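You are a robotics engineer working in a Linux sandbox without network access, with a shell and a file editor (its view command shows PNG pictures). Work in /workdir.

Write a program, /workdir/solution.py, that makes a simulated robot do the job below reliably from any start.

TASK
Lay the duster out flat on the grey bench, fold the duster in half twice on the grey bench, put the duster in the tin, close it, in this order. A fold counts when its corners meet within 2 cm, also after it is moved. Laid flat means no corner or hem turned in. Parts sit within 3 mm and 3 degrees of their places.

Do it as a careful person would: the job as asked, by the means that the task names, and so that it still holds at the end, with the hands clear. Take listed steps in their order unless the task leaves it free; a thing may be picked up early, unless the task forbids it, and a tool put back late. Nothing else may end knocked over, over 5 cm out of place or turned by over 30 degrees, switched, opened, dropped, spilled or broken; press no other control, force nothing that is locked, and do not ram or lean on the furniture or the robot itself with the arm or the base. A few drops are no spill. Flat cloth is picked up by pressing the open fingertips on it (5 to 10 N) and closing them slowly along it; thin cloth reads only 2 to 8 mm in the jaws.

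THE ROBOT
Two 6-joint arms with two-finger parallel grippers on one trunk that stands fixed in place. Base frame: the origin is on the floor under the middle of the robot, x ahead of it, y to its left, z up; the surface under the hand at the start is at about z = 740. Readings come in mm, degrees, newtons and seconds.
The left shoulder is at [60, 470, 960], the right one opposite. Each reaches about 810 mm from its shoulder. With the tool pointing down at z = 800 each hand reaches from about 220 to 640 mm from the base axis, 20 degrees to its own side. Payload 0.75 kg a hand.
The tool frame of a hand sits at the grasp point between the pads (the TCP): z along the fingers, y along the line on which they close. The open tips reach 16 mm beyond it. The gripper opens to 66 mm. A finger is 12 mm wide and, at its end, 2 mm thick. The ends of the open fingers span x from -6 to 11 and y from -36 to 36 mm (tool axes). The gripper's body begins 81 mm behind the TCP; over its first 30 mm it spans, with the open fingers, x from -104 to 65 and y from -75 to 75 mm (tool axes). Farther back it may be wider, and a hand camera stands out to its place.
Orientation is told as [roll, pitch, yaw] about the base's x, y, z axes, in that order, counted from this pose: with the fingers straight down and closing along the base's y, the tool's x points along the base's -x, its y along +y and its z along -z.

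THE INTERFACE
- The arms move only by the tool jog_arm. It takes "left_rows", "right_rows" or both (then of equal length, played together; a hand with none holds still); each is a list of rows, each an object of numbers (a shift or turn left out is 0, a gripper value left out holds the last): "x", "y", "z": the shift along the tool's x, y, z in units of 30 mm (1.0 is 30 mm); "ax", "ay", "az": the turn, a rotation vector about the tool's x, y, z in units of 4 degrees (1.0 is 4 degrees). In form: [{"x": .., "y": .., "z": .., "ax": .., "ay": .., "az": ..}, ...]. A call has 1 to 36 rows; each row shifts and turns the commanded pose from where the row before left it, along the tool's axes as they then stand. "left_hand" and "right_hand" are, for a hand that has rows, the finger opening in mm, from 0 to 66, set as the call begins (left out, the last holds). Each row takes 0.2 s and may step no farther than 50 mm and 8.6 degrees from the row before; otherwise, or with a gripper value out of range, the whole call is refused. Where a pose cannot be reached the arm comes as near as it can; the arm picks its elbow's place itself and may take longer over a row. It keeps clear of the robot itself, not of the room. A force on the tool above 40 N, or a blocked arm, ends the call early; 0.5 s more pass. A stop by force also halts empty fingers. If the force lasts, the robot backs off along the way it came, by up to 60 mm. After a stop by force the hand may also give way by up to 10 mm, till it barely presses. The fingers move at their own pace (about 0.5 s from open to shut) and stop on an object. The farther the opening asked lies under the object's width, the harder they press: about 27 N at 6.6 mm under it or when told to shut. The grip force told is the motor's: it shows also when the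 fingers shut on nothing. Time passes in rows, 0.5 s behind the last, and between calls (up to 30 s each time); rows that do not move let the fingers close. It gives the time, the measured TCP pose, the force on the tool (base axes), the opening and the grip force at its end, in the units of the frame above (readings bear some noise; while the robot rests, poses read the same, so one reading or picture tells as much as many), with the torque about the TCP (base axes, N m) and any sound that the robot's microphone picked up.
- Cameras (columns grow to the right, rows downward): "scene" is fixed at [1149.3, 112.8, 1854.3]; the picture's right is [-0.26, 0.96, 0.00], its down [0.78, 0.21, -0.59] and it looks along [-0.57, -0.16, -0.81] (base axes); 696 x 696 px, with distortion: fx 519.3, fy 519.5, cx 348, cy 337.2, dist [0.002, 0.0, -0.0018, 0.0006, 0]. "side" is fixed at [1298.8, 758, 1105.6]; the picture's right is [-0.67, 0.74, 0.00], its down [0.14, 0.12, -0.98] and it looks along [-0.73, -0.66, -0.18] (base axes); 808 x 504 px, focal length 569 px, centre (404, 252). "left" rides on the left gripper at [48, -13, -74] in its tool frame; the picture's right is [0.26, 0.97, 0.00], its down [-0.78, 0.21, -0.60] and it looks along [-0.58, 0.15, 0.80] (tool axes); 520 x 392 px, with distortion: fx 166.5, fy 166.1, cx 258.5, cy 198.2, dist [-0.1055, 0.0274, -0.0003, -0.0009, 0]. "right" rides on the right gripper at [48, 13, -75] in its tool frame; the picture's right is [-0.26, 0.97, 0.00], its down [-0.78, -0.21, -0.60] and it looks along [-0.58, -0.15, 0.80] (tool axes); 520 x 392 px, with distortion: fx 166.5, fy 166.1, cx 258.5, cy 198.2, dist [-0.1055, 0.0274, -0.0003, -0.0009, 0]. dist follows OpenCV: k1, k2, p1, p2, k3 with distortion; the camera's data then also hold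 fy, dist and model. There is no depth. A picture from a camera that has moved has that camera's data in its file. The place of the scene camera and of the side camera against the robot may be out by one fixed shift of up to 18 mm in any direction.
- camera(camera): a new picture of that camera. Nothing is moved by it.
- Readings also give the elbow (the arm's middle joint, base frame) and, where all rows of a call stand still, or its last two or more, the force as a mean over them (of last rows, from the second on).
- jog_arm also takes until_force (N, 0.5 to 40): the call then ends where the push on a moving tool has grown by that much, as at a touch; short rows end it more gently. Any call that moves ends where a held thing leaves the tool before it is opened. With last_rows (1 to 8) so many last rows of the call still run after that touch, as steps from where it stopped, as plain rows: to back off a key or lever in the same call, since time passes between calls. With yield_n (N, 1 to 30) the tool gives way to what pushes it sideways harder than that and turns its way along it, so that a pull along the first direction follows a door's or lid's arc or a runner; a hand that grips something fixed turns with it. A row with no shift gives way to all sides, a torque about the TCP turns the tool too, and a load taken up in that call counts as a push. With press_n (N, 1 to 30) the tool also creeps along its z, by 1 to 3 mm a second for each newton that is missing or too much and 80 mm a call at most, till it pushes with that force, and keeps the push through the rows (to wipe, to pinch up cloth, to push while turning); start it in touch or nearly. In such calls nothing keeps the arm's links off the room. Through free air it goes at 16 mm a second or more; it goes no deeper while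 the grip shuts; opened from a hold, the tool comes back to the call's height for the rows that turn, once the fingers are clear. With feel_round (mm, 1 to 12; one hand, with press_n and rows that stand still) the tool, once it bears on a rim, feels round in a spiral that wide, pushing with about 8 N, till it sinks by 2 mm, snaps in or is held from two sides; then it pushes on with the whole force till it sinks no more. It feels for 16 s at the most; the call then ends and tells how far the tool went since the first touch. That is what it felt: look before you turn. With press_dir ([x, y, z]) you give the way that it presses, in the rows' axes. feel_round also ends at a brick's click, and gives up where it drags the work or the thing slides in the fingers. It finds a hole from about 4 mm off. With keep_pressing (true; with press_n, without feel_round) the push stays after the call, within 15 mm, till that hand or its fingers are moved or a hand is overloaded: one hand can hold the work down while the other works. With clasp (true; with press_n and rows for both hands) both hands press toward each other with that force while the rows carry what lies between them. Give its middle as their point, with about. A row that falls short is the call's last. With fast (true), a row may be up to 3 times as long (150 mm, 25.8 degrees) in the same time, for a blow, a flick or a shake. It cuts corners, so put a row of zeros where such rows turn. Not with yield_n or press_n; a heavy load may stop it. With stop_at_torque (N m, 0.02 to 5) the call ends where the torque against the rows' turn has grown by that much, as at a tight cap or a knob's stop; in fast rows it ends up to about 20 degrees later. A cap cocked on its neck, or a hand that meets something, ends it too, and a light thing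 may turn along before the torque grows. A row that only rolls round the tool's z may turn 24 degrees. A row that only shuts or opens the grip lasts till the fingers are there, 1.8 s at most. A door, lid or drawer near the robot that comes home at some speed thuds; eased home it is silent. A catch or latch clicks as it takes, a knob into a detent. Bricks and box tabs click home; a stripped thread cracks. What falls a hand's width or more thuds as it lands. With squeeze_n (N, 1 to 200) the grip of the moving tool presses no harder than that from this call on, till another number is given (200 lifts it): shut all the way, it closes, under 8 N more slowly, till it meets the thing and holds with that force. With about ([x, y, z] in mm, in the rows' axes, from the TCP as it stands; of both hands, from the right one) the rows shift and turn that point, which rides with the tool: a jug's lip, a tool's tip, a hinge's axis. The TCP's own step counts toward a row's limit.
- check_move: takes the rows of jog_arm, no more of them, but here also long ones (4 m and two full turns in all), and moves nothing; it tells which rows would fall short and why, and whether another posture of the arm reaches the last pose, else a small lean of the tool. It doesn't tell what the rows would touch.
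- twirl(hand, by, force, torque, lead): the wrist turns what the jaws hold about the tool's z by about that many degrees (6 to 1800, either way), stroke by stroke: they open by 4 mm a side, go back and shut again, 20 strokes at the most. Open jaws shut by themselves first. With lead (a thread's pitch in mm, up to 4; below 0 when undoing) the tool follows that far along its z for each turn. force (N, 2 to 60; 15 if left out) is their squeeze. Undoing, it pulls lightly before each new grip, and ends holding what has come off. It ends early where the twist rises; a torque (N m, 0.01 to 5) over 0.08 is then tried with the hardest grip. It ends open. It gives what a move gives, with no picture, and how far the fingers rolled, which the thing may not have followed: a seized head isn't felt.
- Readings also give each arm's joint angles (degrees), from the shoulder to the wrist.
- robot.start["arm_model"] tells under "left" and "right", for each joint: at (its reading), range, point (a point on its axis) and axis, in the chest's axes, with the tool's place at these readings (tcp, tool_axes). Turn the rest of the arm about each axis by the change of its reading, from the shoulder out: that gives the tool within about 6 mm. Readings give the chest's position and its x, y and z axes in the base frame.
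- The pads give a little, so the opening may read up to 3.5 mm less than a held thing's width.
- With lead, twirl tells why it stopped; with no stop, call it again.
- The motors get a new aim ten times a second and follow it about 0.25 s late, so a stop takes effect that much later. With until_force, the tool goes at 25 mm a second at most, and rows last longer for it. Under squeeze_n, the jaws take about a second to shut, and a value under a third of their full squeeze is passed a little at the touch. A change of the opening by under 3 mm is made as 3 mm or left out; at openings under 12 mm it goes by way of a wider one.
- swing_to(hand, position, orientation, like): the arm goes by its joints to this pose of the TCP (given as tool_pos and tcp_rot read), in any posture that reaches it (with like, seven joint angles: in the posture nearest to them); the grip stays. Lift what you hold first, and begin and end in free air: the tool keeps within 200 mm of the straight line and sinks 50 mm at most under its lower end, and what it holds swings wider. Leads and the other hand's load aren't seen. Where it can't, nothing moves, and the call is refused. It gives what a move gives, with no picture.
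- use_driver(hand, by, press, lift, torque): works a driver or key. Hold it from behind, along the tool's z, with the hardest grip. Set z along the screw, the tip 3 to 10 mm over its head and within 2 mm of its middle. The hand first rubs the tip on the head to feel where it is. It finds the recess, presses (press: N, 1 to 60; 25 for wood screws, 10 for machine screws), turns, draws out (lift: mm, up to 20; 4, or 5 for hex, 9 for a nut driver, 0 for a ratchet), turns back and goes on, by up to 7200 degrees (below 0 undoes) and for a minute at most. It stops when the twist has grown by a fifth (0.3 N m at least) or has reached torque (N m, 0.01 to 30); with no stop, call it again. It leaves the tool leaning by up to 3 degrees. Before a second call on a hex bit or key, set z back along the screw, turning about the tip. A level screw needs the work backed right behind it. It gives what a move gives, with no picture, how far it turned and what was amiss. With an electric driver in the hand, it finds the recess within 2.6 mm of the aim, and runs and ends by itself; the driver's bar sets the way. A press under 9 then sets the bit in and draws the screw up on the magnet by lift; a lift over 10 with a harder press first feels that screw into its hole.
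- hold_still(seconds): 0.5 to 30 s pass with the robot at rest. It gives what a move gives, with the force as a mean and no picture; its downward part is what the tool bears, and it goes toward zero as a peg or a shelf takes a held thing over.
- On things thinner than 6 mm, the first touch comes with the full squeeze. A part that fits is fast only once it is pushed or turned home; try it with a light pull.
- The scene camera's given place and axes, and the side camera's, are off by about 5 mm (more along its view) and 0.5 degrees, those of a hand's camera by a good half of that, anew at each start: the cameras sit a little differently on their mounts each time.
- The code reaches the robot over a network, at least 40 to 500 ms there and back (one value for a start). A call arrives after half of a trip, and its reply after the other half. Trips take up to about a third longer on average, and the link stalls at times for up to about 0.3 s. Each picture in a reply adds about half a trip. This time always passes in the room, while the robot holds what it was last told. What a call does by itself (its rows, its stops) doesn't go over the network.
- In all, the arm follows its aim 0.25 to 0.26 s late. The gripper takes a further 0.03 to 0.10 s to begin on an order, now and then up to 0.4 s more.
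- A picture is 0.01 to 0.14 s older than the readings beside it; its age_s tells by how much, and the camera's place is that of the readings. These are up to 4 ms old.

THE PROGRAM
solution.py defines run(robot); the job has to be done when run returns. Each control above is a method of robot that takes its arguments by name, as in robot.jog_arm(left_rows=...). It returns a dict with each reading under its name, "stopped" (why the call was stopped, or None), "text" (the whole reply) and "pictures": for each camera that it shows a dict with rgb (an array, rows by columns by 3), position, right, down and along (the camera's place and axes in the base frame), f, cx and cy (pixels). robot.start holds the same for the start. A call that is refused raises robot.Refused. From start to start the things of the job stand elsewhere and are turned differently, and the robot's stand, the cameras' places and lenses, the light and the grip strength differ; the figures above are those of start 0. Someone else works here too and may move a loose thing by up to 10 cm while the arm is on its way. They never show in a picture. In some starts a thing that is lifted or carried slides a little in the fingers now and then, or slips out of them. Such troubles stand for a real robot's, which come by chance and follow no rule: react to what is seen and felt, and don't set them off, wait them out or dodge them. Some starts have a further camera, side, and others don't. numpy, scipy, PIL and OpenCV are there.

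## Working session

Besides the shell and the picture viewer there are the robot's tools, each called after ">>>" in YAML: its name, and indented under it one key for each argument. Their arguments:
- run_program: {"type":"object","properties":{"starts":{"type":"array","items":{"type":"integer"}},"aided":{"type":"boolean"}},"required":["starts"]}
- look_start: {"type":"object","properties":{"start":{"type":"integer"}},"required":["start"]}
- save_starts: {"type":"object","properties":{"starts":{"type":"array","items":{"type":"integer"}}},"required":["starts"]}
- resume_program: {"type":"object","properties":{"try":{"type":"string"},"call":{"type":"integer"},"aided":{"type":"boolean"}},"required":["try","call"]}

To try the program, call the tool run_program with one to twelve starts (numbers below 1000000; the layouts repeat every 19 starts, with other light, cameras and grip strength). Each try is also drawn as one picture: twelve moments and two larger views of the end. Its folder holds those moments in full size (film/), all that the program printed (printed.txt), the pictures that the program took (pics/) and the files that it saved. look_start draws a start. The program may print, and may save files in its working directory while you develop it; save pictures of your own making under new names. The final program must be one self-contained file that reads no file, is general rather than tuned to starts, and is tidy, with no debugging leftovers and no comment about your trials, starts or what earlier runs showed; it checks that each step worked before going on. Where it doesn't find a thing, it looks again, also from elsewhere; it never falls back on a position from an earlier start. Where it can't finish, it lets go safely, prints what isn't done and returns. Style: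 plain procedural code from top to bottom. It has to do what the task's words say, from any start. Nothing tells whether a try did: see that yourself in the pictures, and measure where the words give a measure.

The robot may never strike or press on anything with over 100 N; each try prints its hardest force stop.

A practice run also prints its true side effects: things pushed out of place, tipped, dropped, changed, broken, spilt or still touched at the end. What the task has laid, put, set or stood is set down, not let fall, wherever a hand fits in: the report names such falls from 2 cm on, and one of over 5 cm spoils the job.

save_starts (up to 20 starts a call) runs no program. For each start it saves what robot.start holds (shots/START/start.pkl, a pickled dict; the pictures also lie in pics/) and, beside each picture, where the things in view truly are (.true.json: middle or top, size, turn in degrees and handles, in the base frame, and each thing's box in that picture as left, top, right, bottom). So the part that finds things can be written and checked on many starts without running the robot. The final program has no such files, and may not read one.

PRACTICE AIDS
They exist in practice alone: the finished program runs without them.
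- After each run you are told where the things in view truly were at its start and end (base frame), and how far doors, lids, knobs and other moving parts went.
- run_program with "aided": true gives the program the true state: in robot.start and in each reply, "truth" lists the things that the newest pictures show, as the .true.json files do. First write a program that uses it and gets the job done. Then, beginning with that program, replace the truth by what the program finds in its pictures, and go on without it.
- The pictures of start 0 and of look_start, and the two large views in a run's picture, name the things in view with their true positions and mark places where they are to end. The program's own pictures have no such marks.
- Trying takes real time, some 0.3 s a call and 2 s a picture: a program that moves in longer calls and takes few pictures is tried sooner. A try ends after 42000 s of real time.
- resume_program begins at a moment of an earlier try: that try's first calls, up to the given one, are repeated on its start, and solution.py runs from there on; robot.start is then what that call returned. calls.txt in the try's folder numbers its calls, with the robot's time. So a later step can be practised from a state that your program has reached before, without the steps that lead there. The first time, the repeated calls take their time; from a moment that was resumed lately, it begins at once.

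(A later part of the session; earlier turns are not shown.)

```bash
cd /workdir; ls; ls runs | tail -3; wc -l src/*.py; cat src/e_grips.py
```

```text
dev
pics
runs
shots
solution.py
src
start0
039_start29
039_start30
bad
  269 src/a_geometry.py
  209 src/b_things.py
  192 src/c_motion.py
  169 src/d_cloth.py
  182 src/e_grips.py
  275 src/f_flatten.py
  270 src/g_fold.py
  148 src/h_lid.py
   41 src/i_main.py
 1755 total


# ---------------------------------------------------------------- room for the hands, and pinching cloth

HAND_BALLS = np.array([(0, 0, -50, 36), (0, 45, -112, 36), (0, -45, -112, 36), (-76, 0, -125, 36), (-36, 0, -115, 32),
                       (40, 0, -95, 26), (0, 0, -165, 45), (0, 0, -215, 45)], float)   # tool axes from the tips, radius
DECK_X, DECK_Z = 186.0, 836.0           # the front and the top of the robot's own deck
SPAN = 56.0                             # the opening at which cloth is pinched
HOLDS = 1.2                             # the least opening that tells of cloth in the jaws


def balls(pose):
    return pose[0] + HAND_BALLS[:, :3] @ pose[1].T


def hand_gap(a, b):
    """The room between two hands at these poses."""
    radii = HAND_BALLS[:, 3]
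    return float((np.linalg.norm(balls(a)[:, None] - balls(b)[None], axis=2) - radii[:, None] - radii[None]).min())


def outside_square(thing, half, points):
    """How far points lie outside a square, seen from above."""
    offsets = np.asarray(points, float)[..., :2] - thing[:2]
    over = np.abs(np.stack([offsets @ toward(thing[2]), offsets @ toward(thing[2] + 90)], -1)) - half
    return np.linalg.norm(np.maximum(over, 0), axis=-1)


def has_room(hand, pose, things=("lid", "tin")):
    """Whether the arm reaches the pose with the hand clear of the deck, the bench and the things."""
    centres, radii = balls(pose), HAND_BALLS[:, 3]
    room = [np.hypot(np.maximum(centres[:, 0] - DECK_X, 0), np.maximum(centres[:, 2] - DECK_Z, 0)) - radii,
            (centres[:, 2] - BENCH_Z - 10 - radii)[1:]]
    tips = pose[0] + np.outer([-33.0, 0.0, 33.0], pose[1][:, 1])
    centres, radii = np.vstack([centres, tips]), np.r_[radii, 6.0, 6.0, 6.0]
    for name, half, top in (("tin", TIN_HALF, TIN_HEIGHT), ("lid", LID_HALF, LID_TOP), ("lid", 15.0, 35.0)):
        if name in things:
            over = np.maximum(centres[:, 2] - BENCH_Z - top, 0)
            room.append(np.hypot(outside_square(S.things[name], half, centres), over) - radii - 6)
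    return min(map(min, room)) > 0 and joints_for(hand, pose, 6.0) is not None


def yaw_for(hand, yaw):
    """The same yaw, counted so that the wrist can turn between any two of them."""
    return wrap(yaw + 45 * SIDE[hand]) - 45 * SIDE[hand]


def pinch_choices(hand, xy, closing):
    """The ways in which a hand can pinch at xy, its fingers closing along that heading: (cost, yaw, lean)."""
    choices = []
    for yaw in (yaw_for(hand, closing + 90), yaw_for(hand, closing - 90)):
        for lean in (0.0, 12.0, -12.0, 24.0, -24.0, 34.0):
            pose = above(xy, 0.0), grip_axes(yaw, lean)
            if has_room(hand, pose) and has_room(hand, shifted(pose, 110 * UP)):
                choices.append((abs(lean) / 40 + abs(yaw + 45 * SIDE[hand]) / 200, yaw, lean))
    return choices


def pressing(hands, force):
    """The options that make hands press straight down."""
    way = unit(np.mean([aim_of(hand)[1].T @ -UP for hand in hands], 0))
    return dict(press_n=force, press_dir=[float(v) for v in way])


def touch_down(poses, force, grips=None, within=8.0, ways_up=None):
    """Sets the fingertips down at these poses and presses; once more where the soft joints let them land beside."""
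    aims, up = dict(poses), ways_up or {hand: UP for hand in poses}
    for last in (False, True):
        low = {hand: shifted(aim, 9 * up[hand]) for hand, aim in aims.items()}
        move({hand: [shifted(aim, 35 * up[hand]), low[hand]] for hand, aim in aims.items()}, 20.0, grips)
        settle(low, 2.0, 2)
        move({hand: shifted(aim, 2 * up[hand]) for hand, aim in aims.items()}, 3.0, touching=True)
        still(aims, 6, **pressing(aims, force))
        misses = {hand: (pose_of(hand)[0] - poses[hand][0]) * [1, 1, 0] for hand in aims}
        note("landed", *misses.values(), quiet=True)
        aims = {hand: shifted(aims[hand], -0.7 * miss) for hand, miss in misses.items() if norm(miss) > within}
        if last or not aims or any(joints_for(hand, aim, 0.5) is None for hand, aim in aims.items()):
            return
        move({hand: raised(hand, 25.0) for hand in aims}, 15.0)


def level(hands, force):
    """Rolls the pressing hands, by small steps, till both fingertips bear alike, as the torque tells."""
    for _ in range(6):
        uneven = {hand: float(S.arm[hand].moment @ aim_of(hand)[1][:, 0]) for hand in hands}
        note("level", *[f"{m:.2f}" for m in uneven.values()], quiet=True)
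        rows = {hand: [{"ax": float(np.clip(0.5 * moment, -0.2, 0.2))}, {}] for hand, moment in uneven.items() if abs(moment) > 0.13}
        if not rows:
            return
        take(S.robot.jog_arm(**{hand + "_rows": rows[hand] for hand in rows}, **pressing(rows, force)))


def holds(hand):
    return HOLDS < S.arm[hand].gap < 15


def pinch(poses, force=8.0, tries=2, within=8.0, ways_up=None):
    """Presses the open fingertips on the cloth and closes them along it. Tells whether all hands hold some."""
    empty = dict(poses)
    for _ in range(tries):
        touch_down(empty, force, {hand: SPAN for hand in empty}, within, ways_up)
        level(empty, force)
        still(empty, 2, {hand: 7.0 for hand in empty}, **pressing(empty, force))
        move({hand: [shifted(aim_of(hand), 0.3 * UP), shifted(aim_of(hand), 0.6 * UP), shifted(pose, 16 * UP)]
              for hand, pose in empty.items()}, 6.0, {hand: 0.0 for hand in empty})
        note("pinch", [S.arm[hand].gap for hand in empty], quiet=all(map(holds, empty)))
        empty = {hand: pose for hand, pose in poses.items() if not holds(hand)}
        if not empty:
            return True
    return False


def let_go(hands):
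    """Opens the fingers and draws them up off the cloth."""
    still(hands, 2, {hand: OPEN for hand in hands})
    move({hand: [raised(hand, 45.0), raised(hand, 100.0)] for hand in hands}, 20.0)


def set_down(hands):
    """Lowers what the hands hold to the bench, lets go and draws them up."""
    holding = [hand for hand in hands if holds(hand) and aim_of(hand)[0][2] > BENCH_Z + 20]
    if holding:
        move({hand: within_reach(hand, (above(aim_of(hand)[0], 12.0), aim_of(hand)[1])) for hand in holding}, 16.0)
    let_go(hands)


def see_corner(view, corner):
    """The corner as a hand's own camera shows it, or None where it is not there."""
    outline, light = footprint(view, corner.place - 130, corner.place + 130)
    if outline is None:
        return None
    near = [other for other in find_corners(outline, light, view.place)
            if norm(other.place - corner.place) < 25 and light[other.index] > 0.45]
    if near:
        return min(near, key=lambda other: norm(other.place - corner.place) - 3 * other.merit).place
    nearest = outline[np.linalg.norm(outline - corner.place, axis=1).argmin()]
    return nearest if norm(nearest - corner.place) < 60 else None


def hanging_path(hand, places, yaw, middle):
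    """Poses near that yaw, all turned alike, for carrying cloth through the places with the hand on its own side of y = middle."""
    inward = math.copysign(1.0, -SIDE[hand] * toward(yaw)[1])
    ways = [(lean + 1.5 * abs(swing) + 2 * abs(roll), swing, lean, roll) for lean in (0.0, 10.0, 20.0, 30.0, 40.0)
            for swing in (0.0, 18.0, -18.0, 36.0, -36.0) for roll in (0.0, 15.0)]
    for _, swing, lean, roll in sorted(ways):
        poses = [(place, turn([0, -roll, 0]) @ grip_axes(yaw + swing, inward * lean)) for place in places]
        aside = SIDE[hand] * (balls(poses[0])[:, 1] - middle) - HAND_BALLS[:, 3]
        if aside.min() > 3 and all(has_room(hand, pose, ()) for pose in poses):
            return poses
    return None


def hanging_paths(points, y, apart, yaws):
    """For both hands, so far apart along y, the poses at the points (x, height); or None."""
    paths = {hand: hanging_path(hand, [above((x, y + SIDE[hand] * apart / 2), height) for x, height in points], yaws[hand], y)
             for hand in HANDS}
    return None if None in paths.values() else paths


def stretch(most):
    """Draws the hands apart till the cloth between them is just taut. Gives how far apart they are."""
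    pulls = []
    while all(map(holds, HANDS)) and aim_of("left")[0][1] - aim_of("right")[0][1] < most:
        goals = {hand: shifted(aim_of(hand), [0.0, SIDE[hand] * 4.0, 0.0]) for hand in HANDS}
        if move(goals, 2.0, touching=True):
            break
        pulls.append((S.arm["right"].force[1] - S.arm["left"].force[1]) / 2)
        if pulls[-1] > (min(pulls[:-1]) + 2.5 if pulls[:-1] else 8.5):
            break
    apart = pose_of("left")[0][1] - pose_of("right")[0][1] - 6.0
    note("taut", apart)
    return apart


def trail_down(paths, quick):
    """Carries hanging cloth along the paths, down to the bench. The hands pass so many poses before the last
    quickly and from rest, so that the lower hem lands pointing back and is not tucked under."""
    move({hand: path[:-1 - quick] + [path[-2 - quick]] * min(quick, 3) for hand, path in paths.items()}, 16.0)
    note("lay", quick, *tell_heights(), quiet=True)
    if quick:
        move({hand: path[-1 - quick:-1] for hand, path in paths.items()}, 140.0, fast=True)
    move({hand: path[-1] for hand, path in paths.items()}, 9.0)
```

```bash
cd /workdir; cat src/g_fold.py src/i_main.py; python3 dev/f2.py 039
```

```text
# ---------------------------------------------------------------- folding

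HALF = DUSTER / 2
LAY = ((-135, 135, 0.4), (-135, 114, 0.5), (-55, 82, 0.8), (-22, 44, 1.0), (0, 11, 1.0))
LEAVE = ((-14, 23, 1.0), (30, 27, 1.0), (32, 90, 0.7))          # advance, height and share of the hand's tilt
FOLD_TILT, PACKET_TILT, SCOOP_TILT = 30.0, 40.0, 58.0
BITE = 2.05                             # the least opening that tells of four layers in the jaws


def lay_poses(pose, way, tilt, steps):
    """The poses with which a hand lays a hanging fold down toward the heading way; pose is upright, where it ends."""
    return [tilted((above(pose[0][:2] + advance * toward(way), height), pose[1]), way, share * tilt)
            for advance, height, share in steps]


def lay_down(paths, quick):
    """Carries the folded edge through the paths' poses and leaves it by the last three. Tells whether it was held all the way."""
    trail_down({hand: path[:-3] for hand, path in paths.items()}, quick)
    held = all(map(holds, paths))
    glance("side", quiet=True)
    move({hand: path[-3] for hand, path in paths.items()}, 7.0, {hand: 44.0 for hand in paths})
    move({hand: path[-2:] for hand, path in paths.items()}, 12.0)
    return held


def first_fold_path(pose, start, end):
    """From a pinch on the duster's middle line: up, round to where the lay begins, down and away."""
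    turning = [shifted(carried(pose, start, start + share * (end - [-135.0, 0.0, 0.0] - start)), height * UP)
               for share, height in ((0.0, 55.0), (0.2, 115.0), (0.6, 135.0))]
    turning[2] = tilted(turning[2], end[2], 0.3 * FOLD_TILT)
    return turning + lay_poses(carried(pose, start, end), end[2], FOLD_TILT, LAY + LEAVE)


def first_fold_holds(box):
    """Poses for both hands at the ends of the duster's middle line, with where the line is and where it is to go."""
    start = np.r_[box[:2], box[2] + 180.0]
    for y in (40.0, 10.0, -20.0):
        end, choices = np.array([352.0, free_middle(y), 180.0]), {}
        for hand in HANDS:
            place = box[:2] + SIDE[hand] * (HALF - 11) * toward(box[2] + 90)
            poses = [(cost, (above(place, 0.0), grip_axes(yaw, lean))) for cost, yaw, lean in pinch_choices(hand, place, box[2])]
            choices[hand] = [(cost, pose) for cost, pose in poses
                             if all(has_room(hand, step) for step in first_fold_path(pose, start, end))]
        pairs = [(a + b, left, right) for a, left in choices["left"] for b, right in choices["right"] if hand_gap(left, right) > 16]
        if pairs:
            return dict(zip(HANDS, min(pairs, key=lambda pair: pair[0])[1:])), start, end
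    return None


def see_strip():
    """The rectangle of the duster folded once, or None where it does not lie so."""
    strip, stray = box_round(see_duster()[0])
    return strip if is_sized(strip, HALF + 5, DUSTER - 8, 16.0) and stray < 28.0 else None


def fold_once(box):
    """Lifts the flat duster by its middle line, so that it hangs double, and lays it down. Gives the strip or None."""
    poses, start, end = first_fold_holds(box)
    move({hand: shifted(poses[hand], 110 * UP) for hand in HANDS}, 40.0, {hand: OPEN for hand in HANDS})
    for hand in HANDS:
        found = see_box(look(hand), box)
        if found is None:
            return None
        poses[hand] = carried(poses[hand], box, found)
    mark("fold1")
    if not pinch(poses, 9.0, 1, 6.0):
        let_go(HANDS)
        return None
    mark("pinched")
    glance("side")
    held = lay_down({hand: [within_reach(hand, pose) for pose in first_fold_path(poses[hand], start, end)] for hand in HANDS}, 2)
    return see_strip() if held else None


def under_edge(xy, height, into, tilt, yaw):
    """The pose of the open hand, tilted to point toward the heading into, whose lower fingertip is at xy."""
    axes = tilted((None, grip_axes(yaw)), into + 180.0, tilt)[1]
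    return above(xy, height) + (OPEN / 2 + 1) * axes[:, 1] * np.sign(axes[2, 1]), axes


def packet_place():
    """Where the left hand can lay the second fold so that the right can take it up: (x, y, heading from fold to hems)."""
    nearest = max(300.0, bench_limits()[0][0] + 72)
    for dx, y, into in itertools.product((0.0, -20.0, 20.0), (135.0, 150.0, 115.0, 175.0), (100.0, 90.0, 110.0, 80.0)):
        place = np.array([nearest + dx, y])
        laying = lay_poses((above(place, 0.0), grip_axes(into - 90)), into + 180, PACKET_TILT, LAY + LEAVE)
        taking = [under_edge(place + depth * toward(into), 0.0, into, SCOOP_TILT, into - 90) for depth in (-65.0, 20.0)]
        if all(has_room("left", pose) for pose in laying) and all(has_room("right", pose) for pose in taking):
            return np.r_[place, into]
    raise Trouble("there is no room for the second fold")


def halves_match(view):
    """Whether the strip's two ends lie like mirror images on either side of the jaws."""
    middle, along = (view.tcp + view.tool @ TIP)[:2], unit(-view.tool[:2, 0])
    outline, light = footprint(view, middle - 160, middle + 160, 3.0)
    if outline is None:
        return False
    local = (outline[light > 0.45] - middle) @ np.array([along, across(along)]).T
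    ends = [local[(abs(local[:, 0] + 18) < 28) & (side * local[:, 1] > 45)] for side in (1, -1)]
    if min(map(len, ends)) < 25:
        return False
    left, right = (np.polyval(np.polyfit(*end.T, 1), [-50.0, 50.0]) for end in ends)
    note("uneven", left + right, left - right)
    return abs(left + right).max() < 16 and np.mean(left - right) < 182


def pinch_crease(strip):
    """Pinches the strip in the middle of its crease, where both layers move together, again if the bite is thin.
    The fingertips land from within, in case the crease stands up. Gives the pose of the pinch, or None."""
    hand = "left"
    for inset, least in ((1.0, BITE), (-1.0, BITE), (3.0, BITE), (1.0, HOLDS)):
        move({hand: (above(strip[:2] - 30 * toward(strip[2]), 120.0), grip_axes(strip[2]))}, 40.0, {hand: OPEN})
        strip = see_box(look(hand), strip)
        if strip is None or not is_sized(strip, HALF - 2, DUSTER - 4, 10.0):
            break
        mark("ridge")
        inward, width = toward(strip[2]), max(strip[3], HALF - 2)
        pose = above(strip[:2] + (strip[3] / 2 - width + inset) * inward, 0.0), grip_axes(strip[2])
        if pinch({hand: pose}, 9.0, 1, 6.0, {hand: np.r_[0.3 * inward, 1.0]}) and S.arm[hand].gap > least:
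            return pose
        still([hand], 2, {hand: OPEN})
    return None


def grip_ridge(strip):
    """Lifts and draws the strip by its crease till a ridge stands right across its middle. The jaws then slide along
    the ridge, so that it cannot topple, and shut on it. Tells whether they hold it evenly."""
    hand, pose = "left", pinch_crease(strip)
    if pose is None:
        return False
    inward = unit(-pose[1][:2, 0])
    path = [shifted(pose, np.r_[advance * inward, height]) for advance, height in ((-12, 42), (-30, 52), (-40, 26), (22, 18))]
    move({hand: path[:-1]}, 10.0)
    still([hand], 2, {hand: 36.0})
    glance("side")
    move({hand: path[-1]}, 12.0)
    settle({hand: path[-1]})
    still([hand], 3, {hand: 0.0})
    note("gripped", S.arm[hand].gap, *tell_corners("side"))
    return holds(hand) and halves_match(look(hand))


def straighten_strip():
    """Draws the two ends of the crease apart. Gives the strip or None."""
    tips = tips_of(see_duster()[0])
    ends = tips[np.argsort(tips[:, 0])[:2]] + [7.0, 0.0]
    middle = np.array([max(ends[:, 0].mean(), 325.0), ends[:, 1].mean()])
    goals = middle + np.outer([1.0, -1.0], (HALF + 3) * unit(ends[0] - ends[1]))
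    return see_strip() if pull_apart(ends, goals, 18.0, 0.2) else None


def is_packet(outline, longest, fullness):
    """Whether the outline is that of the duster folded twice: a square of about half its side, filled to that share."""
    sides = cv2.minAreaRect(outline.astype(np.float32))[1]
    note("packet", np.array(sides), f"{area_of(outline) / np.prod(sides):.2f}")
    return 105 < min(sides) and max(sides) < longest and area_of(outline) > fullness * np.prod(sides)


def see_packet(into):
    """The rectangle of the duster folded twice, or None where it does not lie so."""
    outline = see_duster()[0]
    return box_round(outline, into)[0] if is_packet(outline, 144.0, 0.85) else None


def fold_again(strip):
    """Takes the strip by a ridge across its middle and lays it down doubled. Gives the packet or None."""
    hand, end = "left", packet_place()
    for attempt in range(3):
        strip = straighten_strip() if attempt else strip
        if strip is None:
            break
        if grip_ridge(strip):
            mark("fold2")
            path = lay_poses((above(end, 0.0), grip_axes(end[2] - 90)), end[2] + 180, PACKET_TILT, LAY + LEAVE)
            return see_packet(end[2]) if lay_down({hand: [raised(hand, 120.0)] + path}, 2) else None
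        let_go([hand])
    return None


# ---------------------------------------------------------------- into the tin

OVER_RIM = ((-50, 160, 0.3), (-140, 155, 0.5), (-140, 128, 0.7), (-90, 112, 0.8), (-45, 75, 1.0), (-15, 45, 1.0),
            (0, 28, 1.0), (0, 30, 1.0), (22, 48, 1.0), (25, 110, 0.8))
TIN_TILT = 35.0


def pin_pose(packet):
    """A pose in which the left hand's fingertips hold the packet down and leave room for the right hand."""
    into = packet[2]
    scoop = under_edge(packet[:2] - (packet[3] / 2 - 30) * toward(into), 0.0, into, SCOOP_TILT, into - 90)
    for tilt, way, yaw in itertools.product((18.0, 10.0, 0.0), (0.0, -40.0, -70.0), (-90.0, -120.0, -60.0)):
        pose = tilted((above(packet[:2] + 30 * toward(into), 0.0), grip_axes(into + yaw)), into + way, tilt)
        if hand_gap(pose, scoop) > 0 and all(has_room("left", shifted(pose, rise * UP)) for rise in (-10.0, 70.0)):
            return pose
    raise OutOfReach("the left hand cannot pin the packet")


def take_packet(packet):
    """The left hand pins the packet while the right slides a finger under its folded edge and shuts.
    Tells whether the right hand holds it."""
    into, inward, pin = packet[2], toward(packet[2]), pin_pose(packet)
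    edge = packet[:2] - packet[3] / 2 * inward
    move({"left": shifted(pin, 70 * UP), "right": within_reach("right", under_edge(edge - 40 * inward, 70.0, into, 45.0, into - 90))},
         40.0, {"left": 0.0, "right": OPEN})
    packet = see_box(look("right"), packet)
    if packet is None:
        return False
    edge = packet[:2] - packet[3] / 2 * toward(packet[2])
    touch_down({"left": pin}, 4.0)
    still(["left"], 2, keep_pressing=True, **pressing(["left"], 4.0))
    touch_down({"right": under_edge(edge - 15 * inward, 0.0, packet[2], SCOOP_TILT, packet[2] - 90)}, 2.0)
    move({"right": shifted(aim_of("right"), np.r_[45 * inward, 0.0])}, 5.0, touching=True, **pressing(["right"], 2.0))
    still(["right"], 3, {"right": 0.0})
    note("taken", S.arm["right"].gap, *tell_corners("side"))
    move({"left": [raised("left", 70.0), parked("left")]}, 30.0, {"left": 0.0})
    if not holds("right"):
        still(["right"], 3, {"right": OPEN})
        move({"right": shifted(aim_of("right"), np.r_[-45 * inward, 25.0])}, 10.0)
        return False
    lifted = tilted((above(edge - 30 * inward, 140.0), grip_axes(into - 90)), into + 180, 35.0)
    move({"right": within_reach("right", lifted)}, 14.0)
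    return holds("right")


def tin_path():
    """The right hand's poses for trailing the packet over the tin's rim and leaving it inside."""
    tin = S.things["tin"]
    for into in sorted(tin[2] + 90.0 * np.arange(4), key=lambda into: abs(wrap(into - 105.0))):
        path = lay_poses((above(tin[:2] - 22 * toward(into), 0.0), grip_axes(into - 90)), into + 180, TIN_TILT, OVER_RIM)
        if all(has_room("right", pose, ()) for pose in path):
            return path
    raise Trouble("the right hand cannot reach into the tin")


def lies_in_tin():
    """Looks into the tin from above. Tells whether the packet, which the walls mirror dimly, lies on its floor, still square."""
    tin, yaw = S.things["tin"], heading(-aim_of("right")[1][:, 0])
    move({"right": within_reach("right", (above(tin[:2] + 22 * toward(yaw), 160.0), grip_axes(yaw)))}, 30.0, {"right": OPEN})
    view = look("right")
    S.things["tin"] = tin = fit_thing("tin", tin, view, loose=True)[0]
    outline = footprint(view, tin[:2] - 200, tin[:2] + 200, TIN_FLOOR + 4, dimmest=0.62)[0]
    if outline is None:
        return False
    witness(outline)
    return is_packet(outline, 137.0, 0.89) and outside_square(tin, TIN_INSIDE + 5, outline).max() == 0


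def put_in_tin(packet):
    """Carries the folded duster into the tin. Tells whether it lies there as it should."""
    locate("tin")
    for _ in range(3):
        if take_packet(packet):
            break
        packet = see_packet(packet[2])
        if packet is None:
            return False
    else:
        return False
    mark("carry")
    for _ in range(4):
        move({"right": tin_path()[0]}, 18.0)
        if see_closely("right", "tin") is not None:
            break
        move({"right": parked("right")}, 18.0)
        locate("tin")
    mark("over")
    return holds("right") and lay_down({"right": tin_path()[1:]}, 0) and lies_in_tin()


# ---------------------------------------------------------------- the job

def pack_duster():
    """Lays the duster flat, folds it twice and puts it in the tin; begins again where a step has gone wrong."""
    while S.reply["time"] < PATIENCE:
        park()
        locate("tin")
        locate("lid")
        clear_lid()
        square = lay_flat()
        mark("flat")
        try:
            strip = fold_once(square)
            mark("strip")
            packet = None if strip is None else fold_again(strip)
            mark("packet")
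            if packet is not None and put_in_tin(packet):
                return
        except OutOfReach as reason:
            note(reason)
        set_down(HANDS)
    raise Trouble("the duster is not folded and in the tin")


def run(robot):
    begin(robot)
    left_to_do = "lay the duster flat, fold it twice, put it in the tin, close the tin"
    try:
        if not calibrate():
            park()
            calibrate()
        mark("cal")
        pack_duster()
        left_to_do = "close the tin"
        close_tin()
        park()
    except (Trouble, robot.Refused) as reason:
        print(f"Stopped: {reason}. Not done: {left_to_do}.")
        set_down(HANDS)
039_start19 @276 strip [ 4 18] top19 |278 box[120. 239.] pinch[2.7] grip@294 0.0 [  2  20 161 163 163 165] |311 box[120. 235.] pinch[2.5] grip@327 0.0 [  2  16 155 156 156 157] => PACKET 153
039_start20 @325 strip [2 4] top7 |327 box[122. 243.] pinch[2.0] |337 box[124. 220.] |354 box[121. 245.] pinch[2.0] |363 box[124. 220.] ...
039_start21 @264 strip [11 12] top21 |266 box[117. 245.] pinch[2.3] grip@282 2.5 [  3   4 164 165 166 167] unev[ 5. -3.] => PACKET 10
039_start22 @236 strip [5 5] top19 |238 box[121. 240.] pinch[1.6] |250 box[119. 230.] |268 box[119. 239.] pinch[1.6] |279 box[115. 233.] pinch[1.6] |290 box[118. 228.] |307 box[118. 246.] pinch[1.8] |317 box[114. 234.] pinch[0.0] |329 box[118. 230.] => PACKET 257
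039_start24 @464 strip [3 3] top7 |466 box[120. 239.] pinch[2.1] grip@481 2.9 [  2   2 156 157 158 159] unev[-3. -7.] ...
039_start25 @122 strip [3 8] top15 |124 box[119. 242.] pinch[2.1] grip@138 2.5 [  1   4 175 176 176 177] unev[-7. 55.] |156 box[119. 240.] pinch[2.2] grip@171 2.9 [  3   5 152 153 157 158] unev[4. 4.] => PACKET 16
039_start26 @366 strip [3 5] top16 |368 box[119. 243.] pinch[1.6] |378 box[118. 233.] pinch[1.6] |388 box[121. 221.] |406 box[118. 242.] pinch[2.3] grip@420 2.5 [  2   5 167 168 170 171] unev[-16. -17.] |439 box[121. 235.] pinch[1.9] |449 box[117. 224.] => PACKET 235
039_start27 @245 strip [3 5] top14 |247 box[120. 245.] pinch[2.2] grip@264 2.8 [  4   5 165 165 170 170] unev[ 0. -5.] => PACKET 51
039_start28 @301 strip [4 6] top5 |303 box[120. 242.] pinch[1.5] |314 box[118. 231.] |332 box[119. 244.] pinch[1.5] |343 box[116. 226.] |361 box[117. 240.] pinch[1.5] |370 box[119. 227.] => PACKET 246
039_start29 @250 strip [5 9] top15 |252 box[120. 240.] pinch[2.2] grip@271 2.5 [  1   3 162 162 163 163] unev[ 2. -2.] => PACKET 22
039_start30 @195 strip [8 9] top19 |197 box[117. 243.] pinch[2.1] grip@212 2.9 [  3   4 163 164 165 166] unev[3. 8.] => PACKET 19
```

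```bash
cd /workdir; cat src/a_geometry.py | sed -n 1,269p
```

```text
"""Lays the duster flat, folds it twice, puts it in the tin and closes the tin.

Lengths are in mm and angles in degrees, in the robot's base frame. A pose is a pair
(place of the fingertips' middle, tool axes as columns).
"""
import itertools
import math
from types import SimpleNamespace

import cv2
import numpy as np
from scipy.ndimage import gaussian_filter1d
from scipy.spatial.transform import Rotation
from scipy.special import expit

HANDS = ("left", "right")
SIDE = {"left": 1.0, "right": -1.0}
JOINTS = [0, 1, 3, 4, 5, 6]
UP = np.array([0.0, 0.0, 1.0])
DOWN_POSE = np.diag([-1.0, 1.0, -1.0])
TIP = np.array([3.0, 0.0, 16.0])            # the middle between the fingertips, in tool axes
OPEN = 66.0
PATIENCE = 3000.0                           # seconds after which no new attempt is begun

BENCH_Z = 740.0
BENCH_HALF = (342.0, 592.0)
LID_HALF, LID_TOP, LID_PLATE = 87.0, 6.0, 1.0
TIN_HALF, TIN_INSIDE, TIN_HEIGHT, TIN_FLOOR = 85.0, 82.0, 43.5, 4.0
DUSTER = 245.0

FINGER_EDGES = (((6.5, 33.0, 16.0), (0.5, 33.0, 16.0), (0, -1, 0)),        # tool axes: from, to, outward
                ((-1.7, 33.0, 13.0), (-5.9, 33.0, -9.0), (-1, -0.5, 0)),
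                ((8.9, 37.0, 13.0), (13.1, 44.0, -6.0), (1, 0, 0.3)))

S = SimpleNamespace()           # all that the program knows about the robot and the room


class Trouble(Exception):
    """The job cannot be carried on."""


class OutOfReach(Trouble):
    """A move was not begun because the arm does not reach one of its poses."""


# ---------------------------------------------------------------- geometry

def unit(v):
    v = np.asarray(v, float)
    return v / (np.linalg.norm(v, axis=-1, keepdims=True) + 1e-12)


def norm(v):
    return float(np.linalg.norm(v))


def wrap(angle, period=360.0):
    return (angle + period / 2) % period - period / 2


def heading(v):
    return math.degrees(math.atan2(v[1], v[0]))


def toward(angle):
    return np.array([math.cos(math.radians(angle)), math.sin(math.radians(angle))])


def across(v):
    """The vector turned a quarter turn to the left, seen from above."""
    return np.array([-v[1], v[0]])


def above(xy, height):
    return np.array([xy[0], xy[1], BENCH_Z + height])


def turn(vector):
    return cv2.Rodrigues(np.radians(np.asarray(vector, float)))[0]


def turn_between(a, b):
    """The rotation vector that takes axes a to axes b."""
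    return Rotation.from_matrix(b @ a.T).as_rotvec(degrees=True)


def grip_axes(yaw, lean=0.0, roll=0.0):
    """Tool axes with the camera looking toward yaw and the tips leaning that way by lean."""
    return turn([0, 0, yaw]) @ turn([0, -lean, 0]) @ turn([roll, 0, 0]) @ DOWN_POSE


def shifted(pose, by):
    return pose[0] + np.asarray(by, float), pose[1]


def turned(pose, by):
    return pose[0], turn(by) @ pose[1]


def tilted(pose, way, angle):
    """The pose with the hand's body swung about the fingertips toward the heading way."""
    return turned(pose, np.r_[across(toward(way)), 0.0] * angle)


def between(a, b, share):
    return a[0] + share * (b[0] - a[0]), turn(share * turn_between(a[1], b[1])) @ a[1]


def carried(pose, start, end):
    """The hand's pose when the thing that it holds has gone from one (x, y, yaw) to another."""
    spin = turn([0.0, 0.0, end[2] - start[2]])
    return spin @ (pose[0] - np.r_[start[:2], 0.0]) + np.r_[end[:2], 0.0], spin @ pose[1]


# ---------------------------------------------------------------- the arms' kinematics

def load_arm(hand, start):
    model, chest = start["arm_model"][hand], np.array(start["chest position"], float)
    u, _, vt = np.linalg.svd(np.array(model["tool_axes"], float).T)
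    arm = SimpleNamespace(
        at=np.array(model["at"], float)[JOINTS], limits=np.array(model["range"], float)[JOINTS],
        points=np.array(model["point"], float)[JOINTS] + chest,
        axes=unit(np.array(model["axis"], float)[JOINTS]),
        tcp=np.array(model["tcp"], float) + chest, tool=u @ vt,
        offset=np.zeros(6), mount_error=np.zeros(6))
    picture = start["pictures"][hand]
    arm.mount = (arm.tool.T @ (picture["position"] - arm.tcp), arm.tool.T @ camera_axes(picture).T)
    return arm


def forward(arm, q):
    """TCP, tool axes and their change with each joint (mm and degrees a degree)."""
    rot, shift, axes, points = np.eye(3), np.zeros(3), [], []
    for axis, point, angle in zip(arm.axes, arm.points, q - arm.at):
        axes.append(rot @ axis)
        points.append(rot @ point + shift)
        step = turn(axis * angle)
        shift, rot = shift + rot @ (point - step @ point), rot @ step
    tcp = rot @ arm.tcp + shift
    rates = np.vstack([np.radians(np.cross(axes, tcp - np.array(points))).T, np.array(axes).T])
    return tcp, rot @ arm.tool, rates


def inverse(arm, tcp, axes):
    """Joint angles, elbow up, for a TCP pose; None where the arm does not reach it."""
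    shoulder, elbow, wrist = arm.points[1], arm.points[2], arm.points[4]
    upper, fore = norm(elbow - shoulder), norm(wrist - elbow)

    def outline(reach):
        span = norm(reach)
        rise = math.asin(reach[2] / span) + math.acos((upper**2 + span**2 - fore**2) / (2 * upper * span))
        bend = math.acos((upper**2 + fore**2 - span**2) / (2 * upper * fore))
        return np.array([heading(reach) * arm.axes[0][2], -math.degrees(rise), -math.degrees(bend)])

    reach = tcp - axes @ arm.tool.T @ (arm.tcp - wrist) - shoulder
    if not 100 < norm(reach) < upper + fore - 1:
        return None
    q = arm.at.copy()
    q[:3] += outline(reach) - outline(wrist - shoulder)
    q[3:] = 0.0, 90.0, 0.0
    _, now, rates = forward(arm, q)
    along, sideways, pointing = rates[3:, 3], rates[3:, 4], axes[:, 2]
    q[4] = math.degrees(math.acos(np.clip(pointing @ along * np.sign(along @ reach), -1, 1)))
    flat = unit(pointing - along * (pointing @ along))
    q[3] = math.degrees(math.atan2(np.cross(now[:, 2], flat) @ along, now[:, 2] @ flat))
    _, now, rates = forward(arm, q)
    q[5] = turn_between(now, axes) @ rates[3:, 5]
    for _ in range(2):
        place, now, rates = forward(arm, q)
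        q += np.linalg.lstsq(rates, np.r_[tcp - place, turn_between(now, axes)], rcond=1e-4)[0]
    return q


def joints_for(hand, pose, margin=3.0):
    """The joint readings at which the fingertips truly are at the pose, or None."""
    arm = S.arm[hand]
    q = inverse(arm, pose[0] - pose[1] @ TIP, pose[1])
    if q is None:
        return None
    q = q - arm.offset
    inside = (q > arm.limits[:, 0] + margin) & (q < arm.limits[:, 1] - margin)
    return q if inside.all() and q[4] > 12 and abs(q[3]) < 125 else None


def pose_at(hand, q):
    """Where the fingertips truly are at these joint readings."""
    tcp, axes, _ = forward(S.arm[hand], q + S.arm[hand].offset)
    return tcp + axes @ TIP, axes


# ---------------------------------------------------------------- cameras

def camera_axes(picture):
    u, _, vt = np.linalg.svd(np.array([picture["right"], picture["down"], picture["along"]], float))
    return u @ vt


def make_view(name, picture):
    """A picture with its colours scaled so that the bench is white, and its camera."""
    rgb = picture["rgb"].astype(np.float32)
    soft = cv2.GaussianBlur(rgb, (0, 0), 2).reshape(-1, 3)[::5]
    low, high = soft.min(1), soft.max(1)
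    grey = (low > 80) & (high < 1.35 * low) & (soft[:, 1] > 0.94 * soft[:, 0])
    white = np.median(soft[grey], 0) if grey.sum() > 200 else np.full(3, 180.0)
    view = SimpleNamespace(
        name=name, image=rgb / white.astype(np.float32), q=None,
        told=(np.array(picture["position"], float), camera_axes(picture).T),
        focal=np.array([picture["f"], picture.get("fy", picture["f"])], float),
        middle=np.array([picture["cx"], picture["cy"]], float),
        dist=np.array(picture.get("dist", np.zeros(5)), float))
    if name in HANDS:
        place, axes = S.arm[name].mount
        tool = view.told[1] @ axes.T
        view.q = inverse(S.arm[name], view.told[0] - tool @ place, tool)
    place_camera(view)
    return view


def place_camera(view, play=0.0):
    """Sets the view's true place and axes from the calibration."""
    if view.name in HANDS:
        arm = S.arm[view.name]
        tcp, tool, rates = forward(arm, view.q + arm.offset + play)
        view.place = tcp + tool @ (arm.mount[0] + arm.mount_error[:3])
        view.axes = tool @ turn(arm.mount_error[3:]) @ arm.mount[1]
        view.tcp, view.tool = tcp, tool
        view.rates = np.vstack([rates[:3] + np.radians(np.cross(rates[3:].T, view.place - tcp)).T, rates[3:]])
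    else:
        view.place = view.told[0] + S.scene_error[:3]
        view.axes = turn(S.scene_error[3:]) @ view.told[1]


def project(view, points):
    local = (np.asarray(points, float) - view.place) @ view.axes
    depth = np.maximum(local[..., 2], 1e-3)
    x, y = np.clip(local[..., 0] / depth, -4, 4), np.clip(local[..., 1] / depth, -4, 4)
    k1, k2, p1, p2, k3 = view.dist
    r2 = x * x + y * y
    gain = 1 + r2 * (k1 + r2 * (k2 + r2 * k3))
    bent = [x * gain + 2 * p1 * x * y + p2 * (r2 + 2 * x * x), y * gain + 2 * p2 * x * y + p1 * (r2 + 2 * y * y)]
    return np.stack(bent, -1) * view.focal + view.middle


def sample(image, pixels):
    pixels = pixels.astype(np.float32)
    return cv2.remap(image, pixels[..., 0], pixels[..., 1], cv2.INTER_LINEAR)


def plan_view(view, low, high, height, step):
    """The picture as seen from above on a level plane: rows run along x, columns along y."""
    x, y = np.meshgrid(np.arange(low[0], high[0], step), np.arange(low[1], high[1], step), indexing="ij")
    return sample(view.image, project(view, np.stack([x, y, np.full(x.shape, BENCH_Z + height)], -1)))


def is_grey(c, least=0.55):
    return (c.min(-1) > least) & (c.max(-1) < 1.25 * c.min(-1))


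def is_blue(c):
    return (c[..., 2] > 1.5 * c[..., 0]) & (c[..., 1] > 1.12 * c[..., 0]) & (c[..., 2] > 0.3)


def is_dark(c):
    return c.max(-1) < 0.36


def is_purple(c):
    return (c[..., 0] > 1.08 * c[..., 1] + 0.01) & (c[..., 2] > 1.3 * c[..., 1] + 0.03)
```

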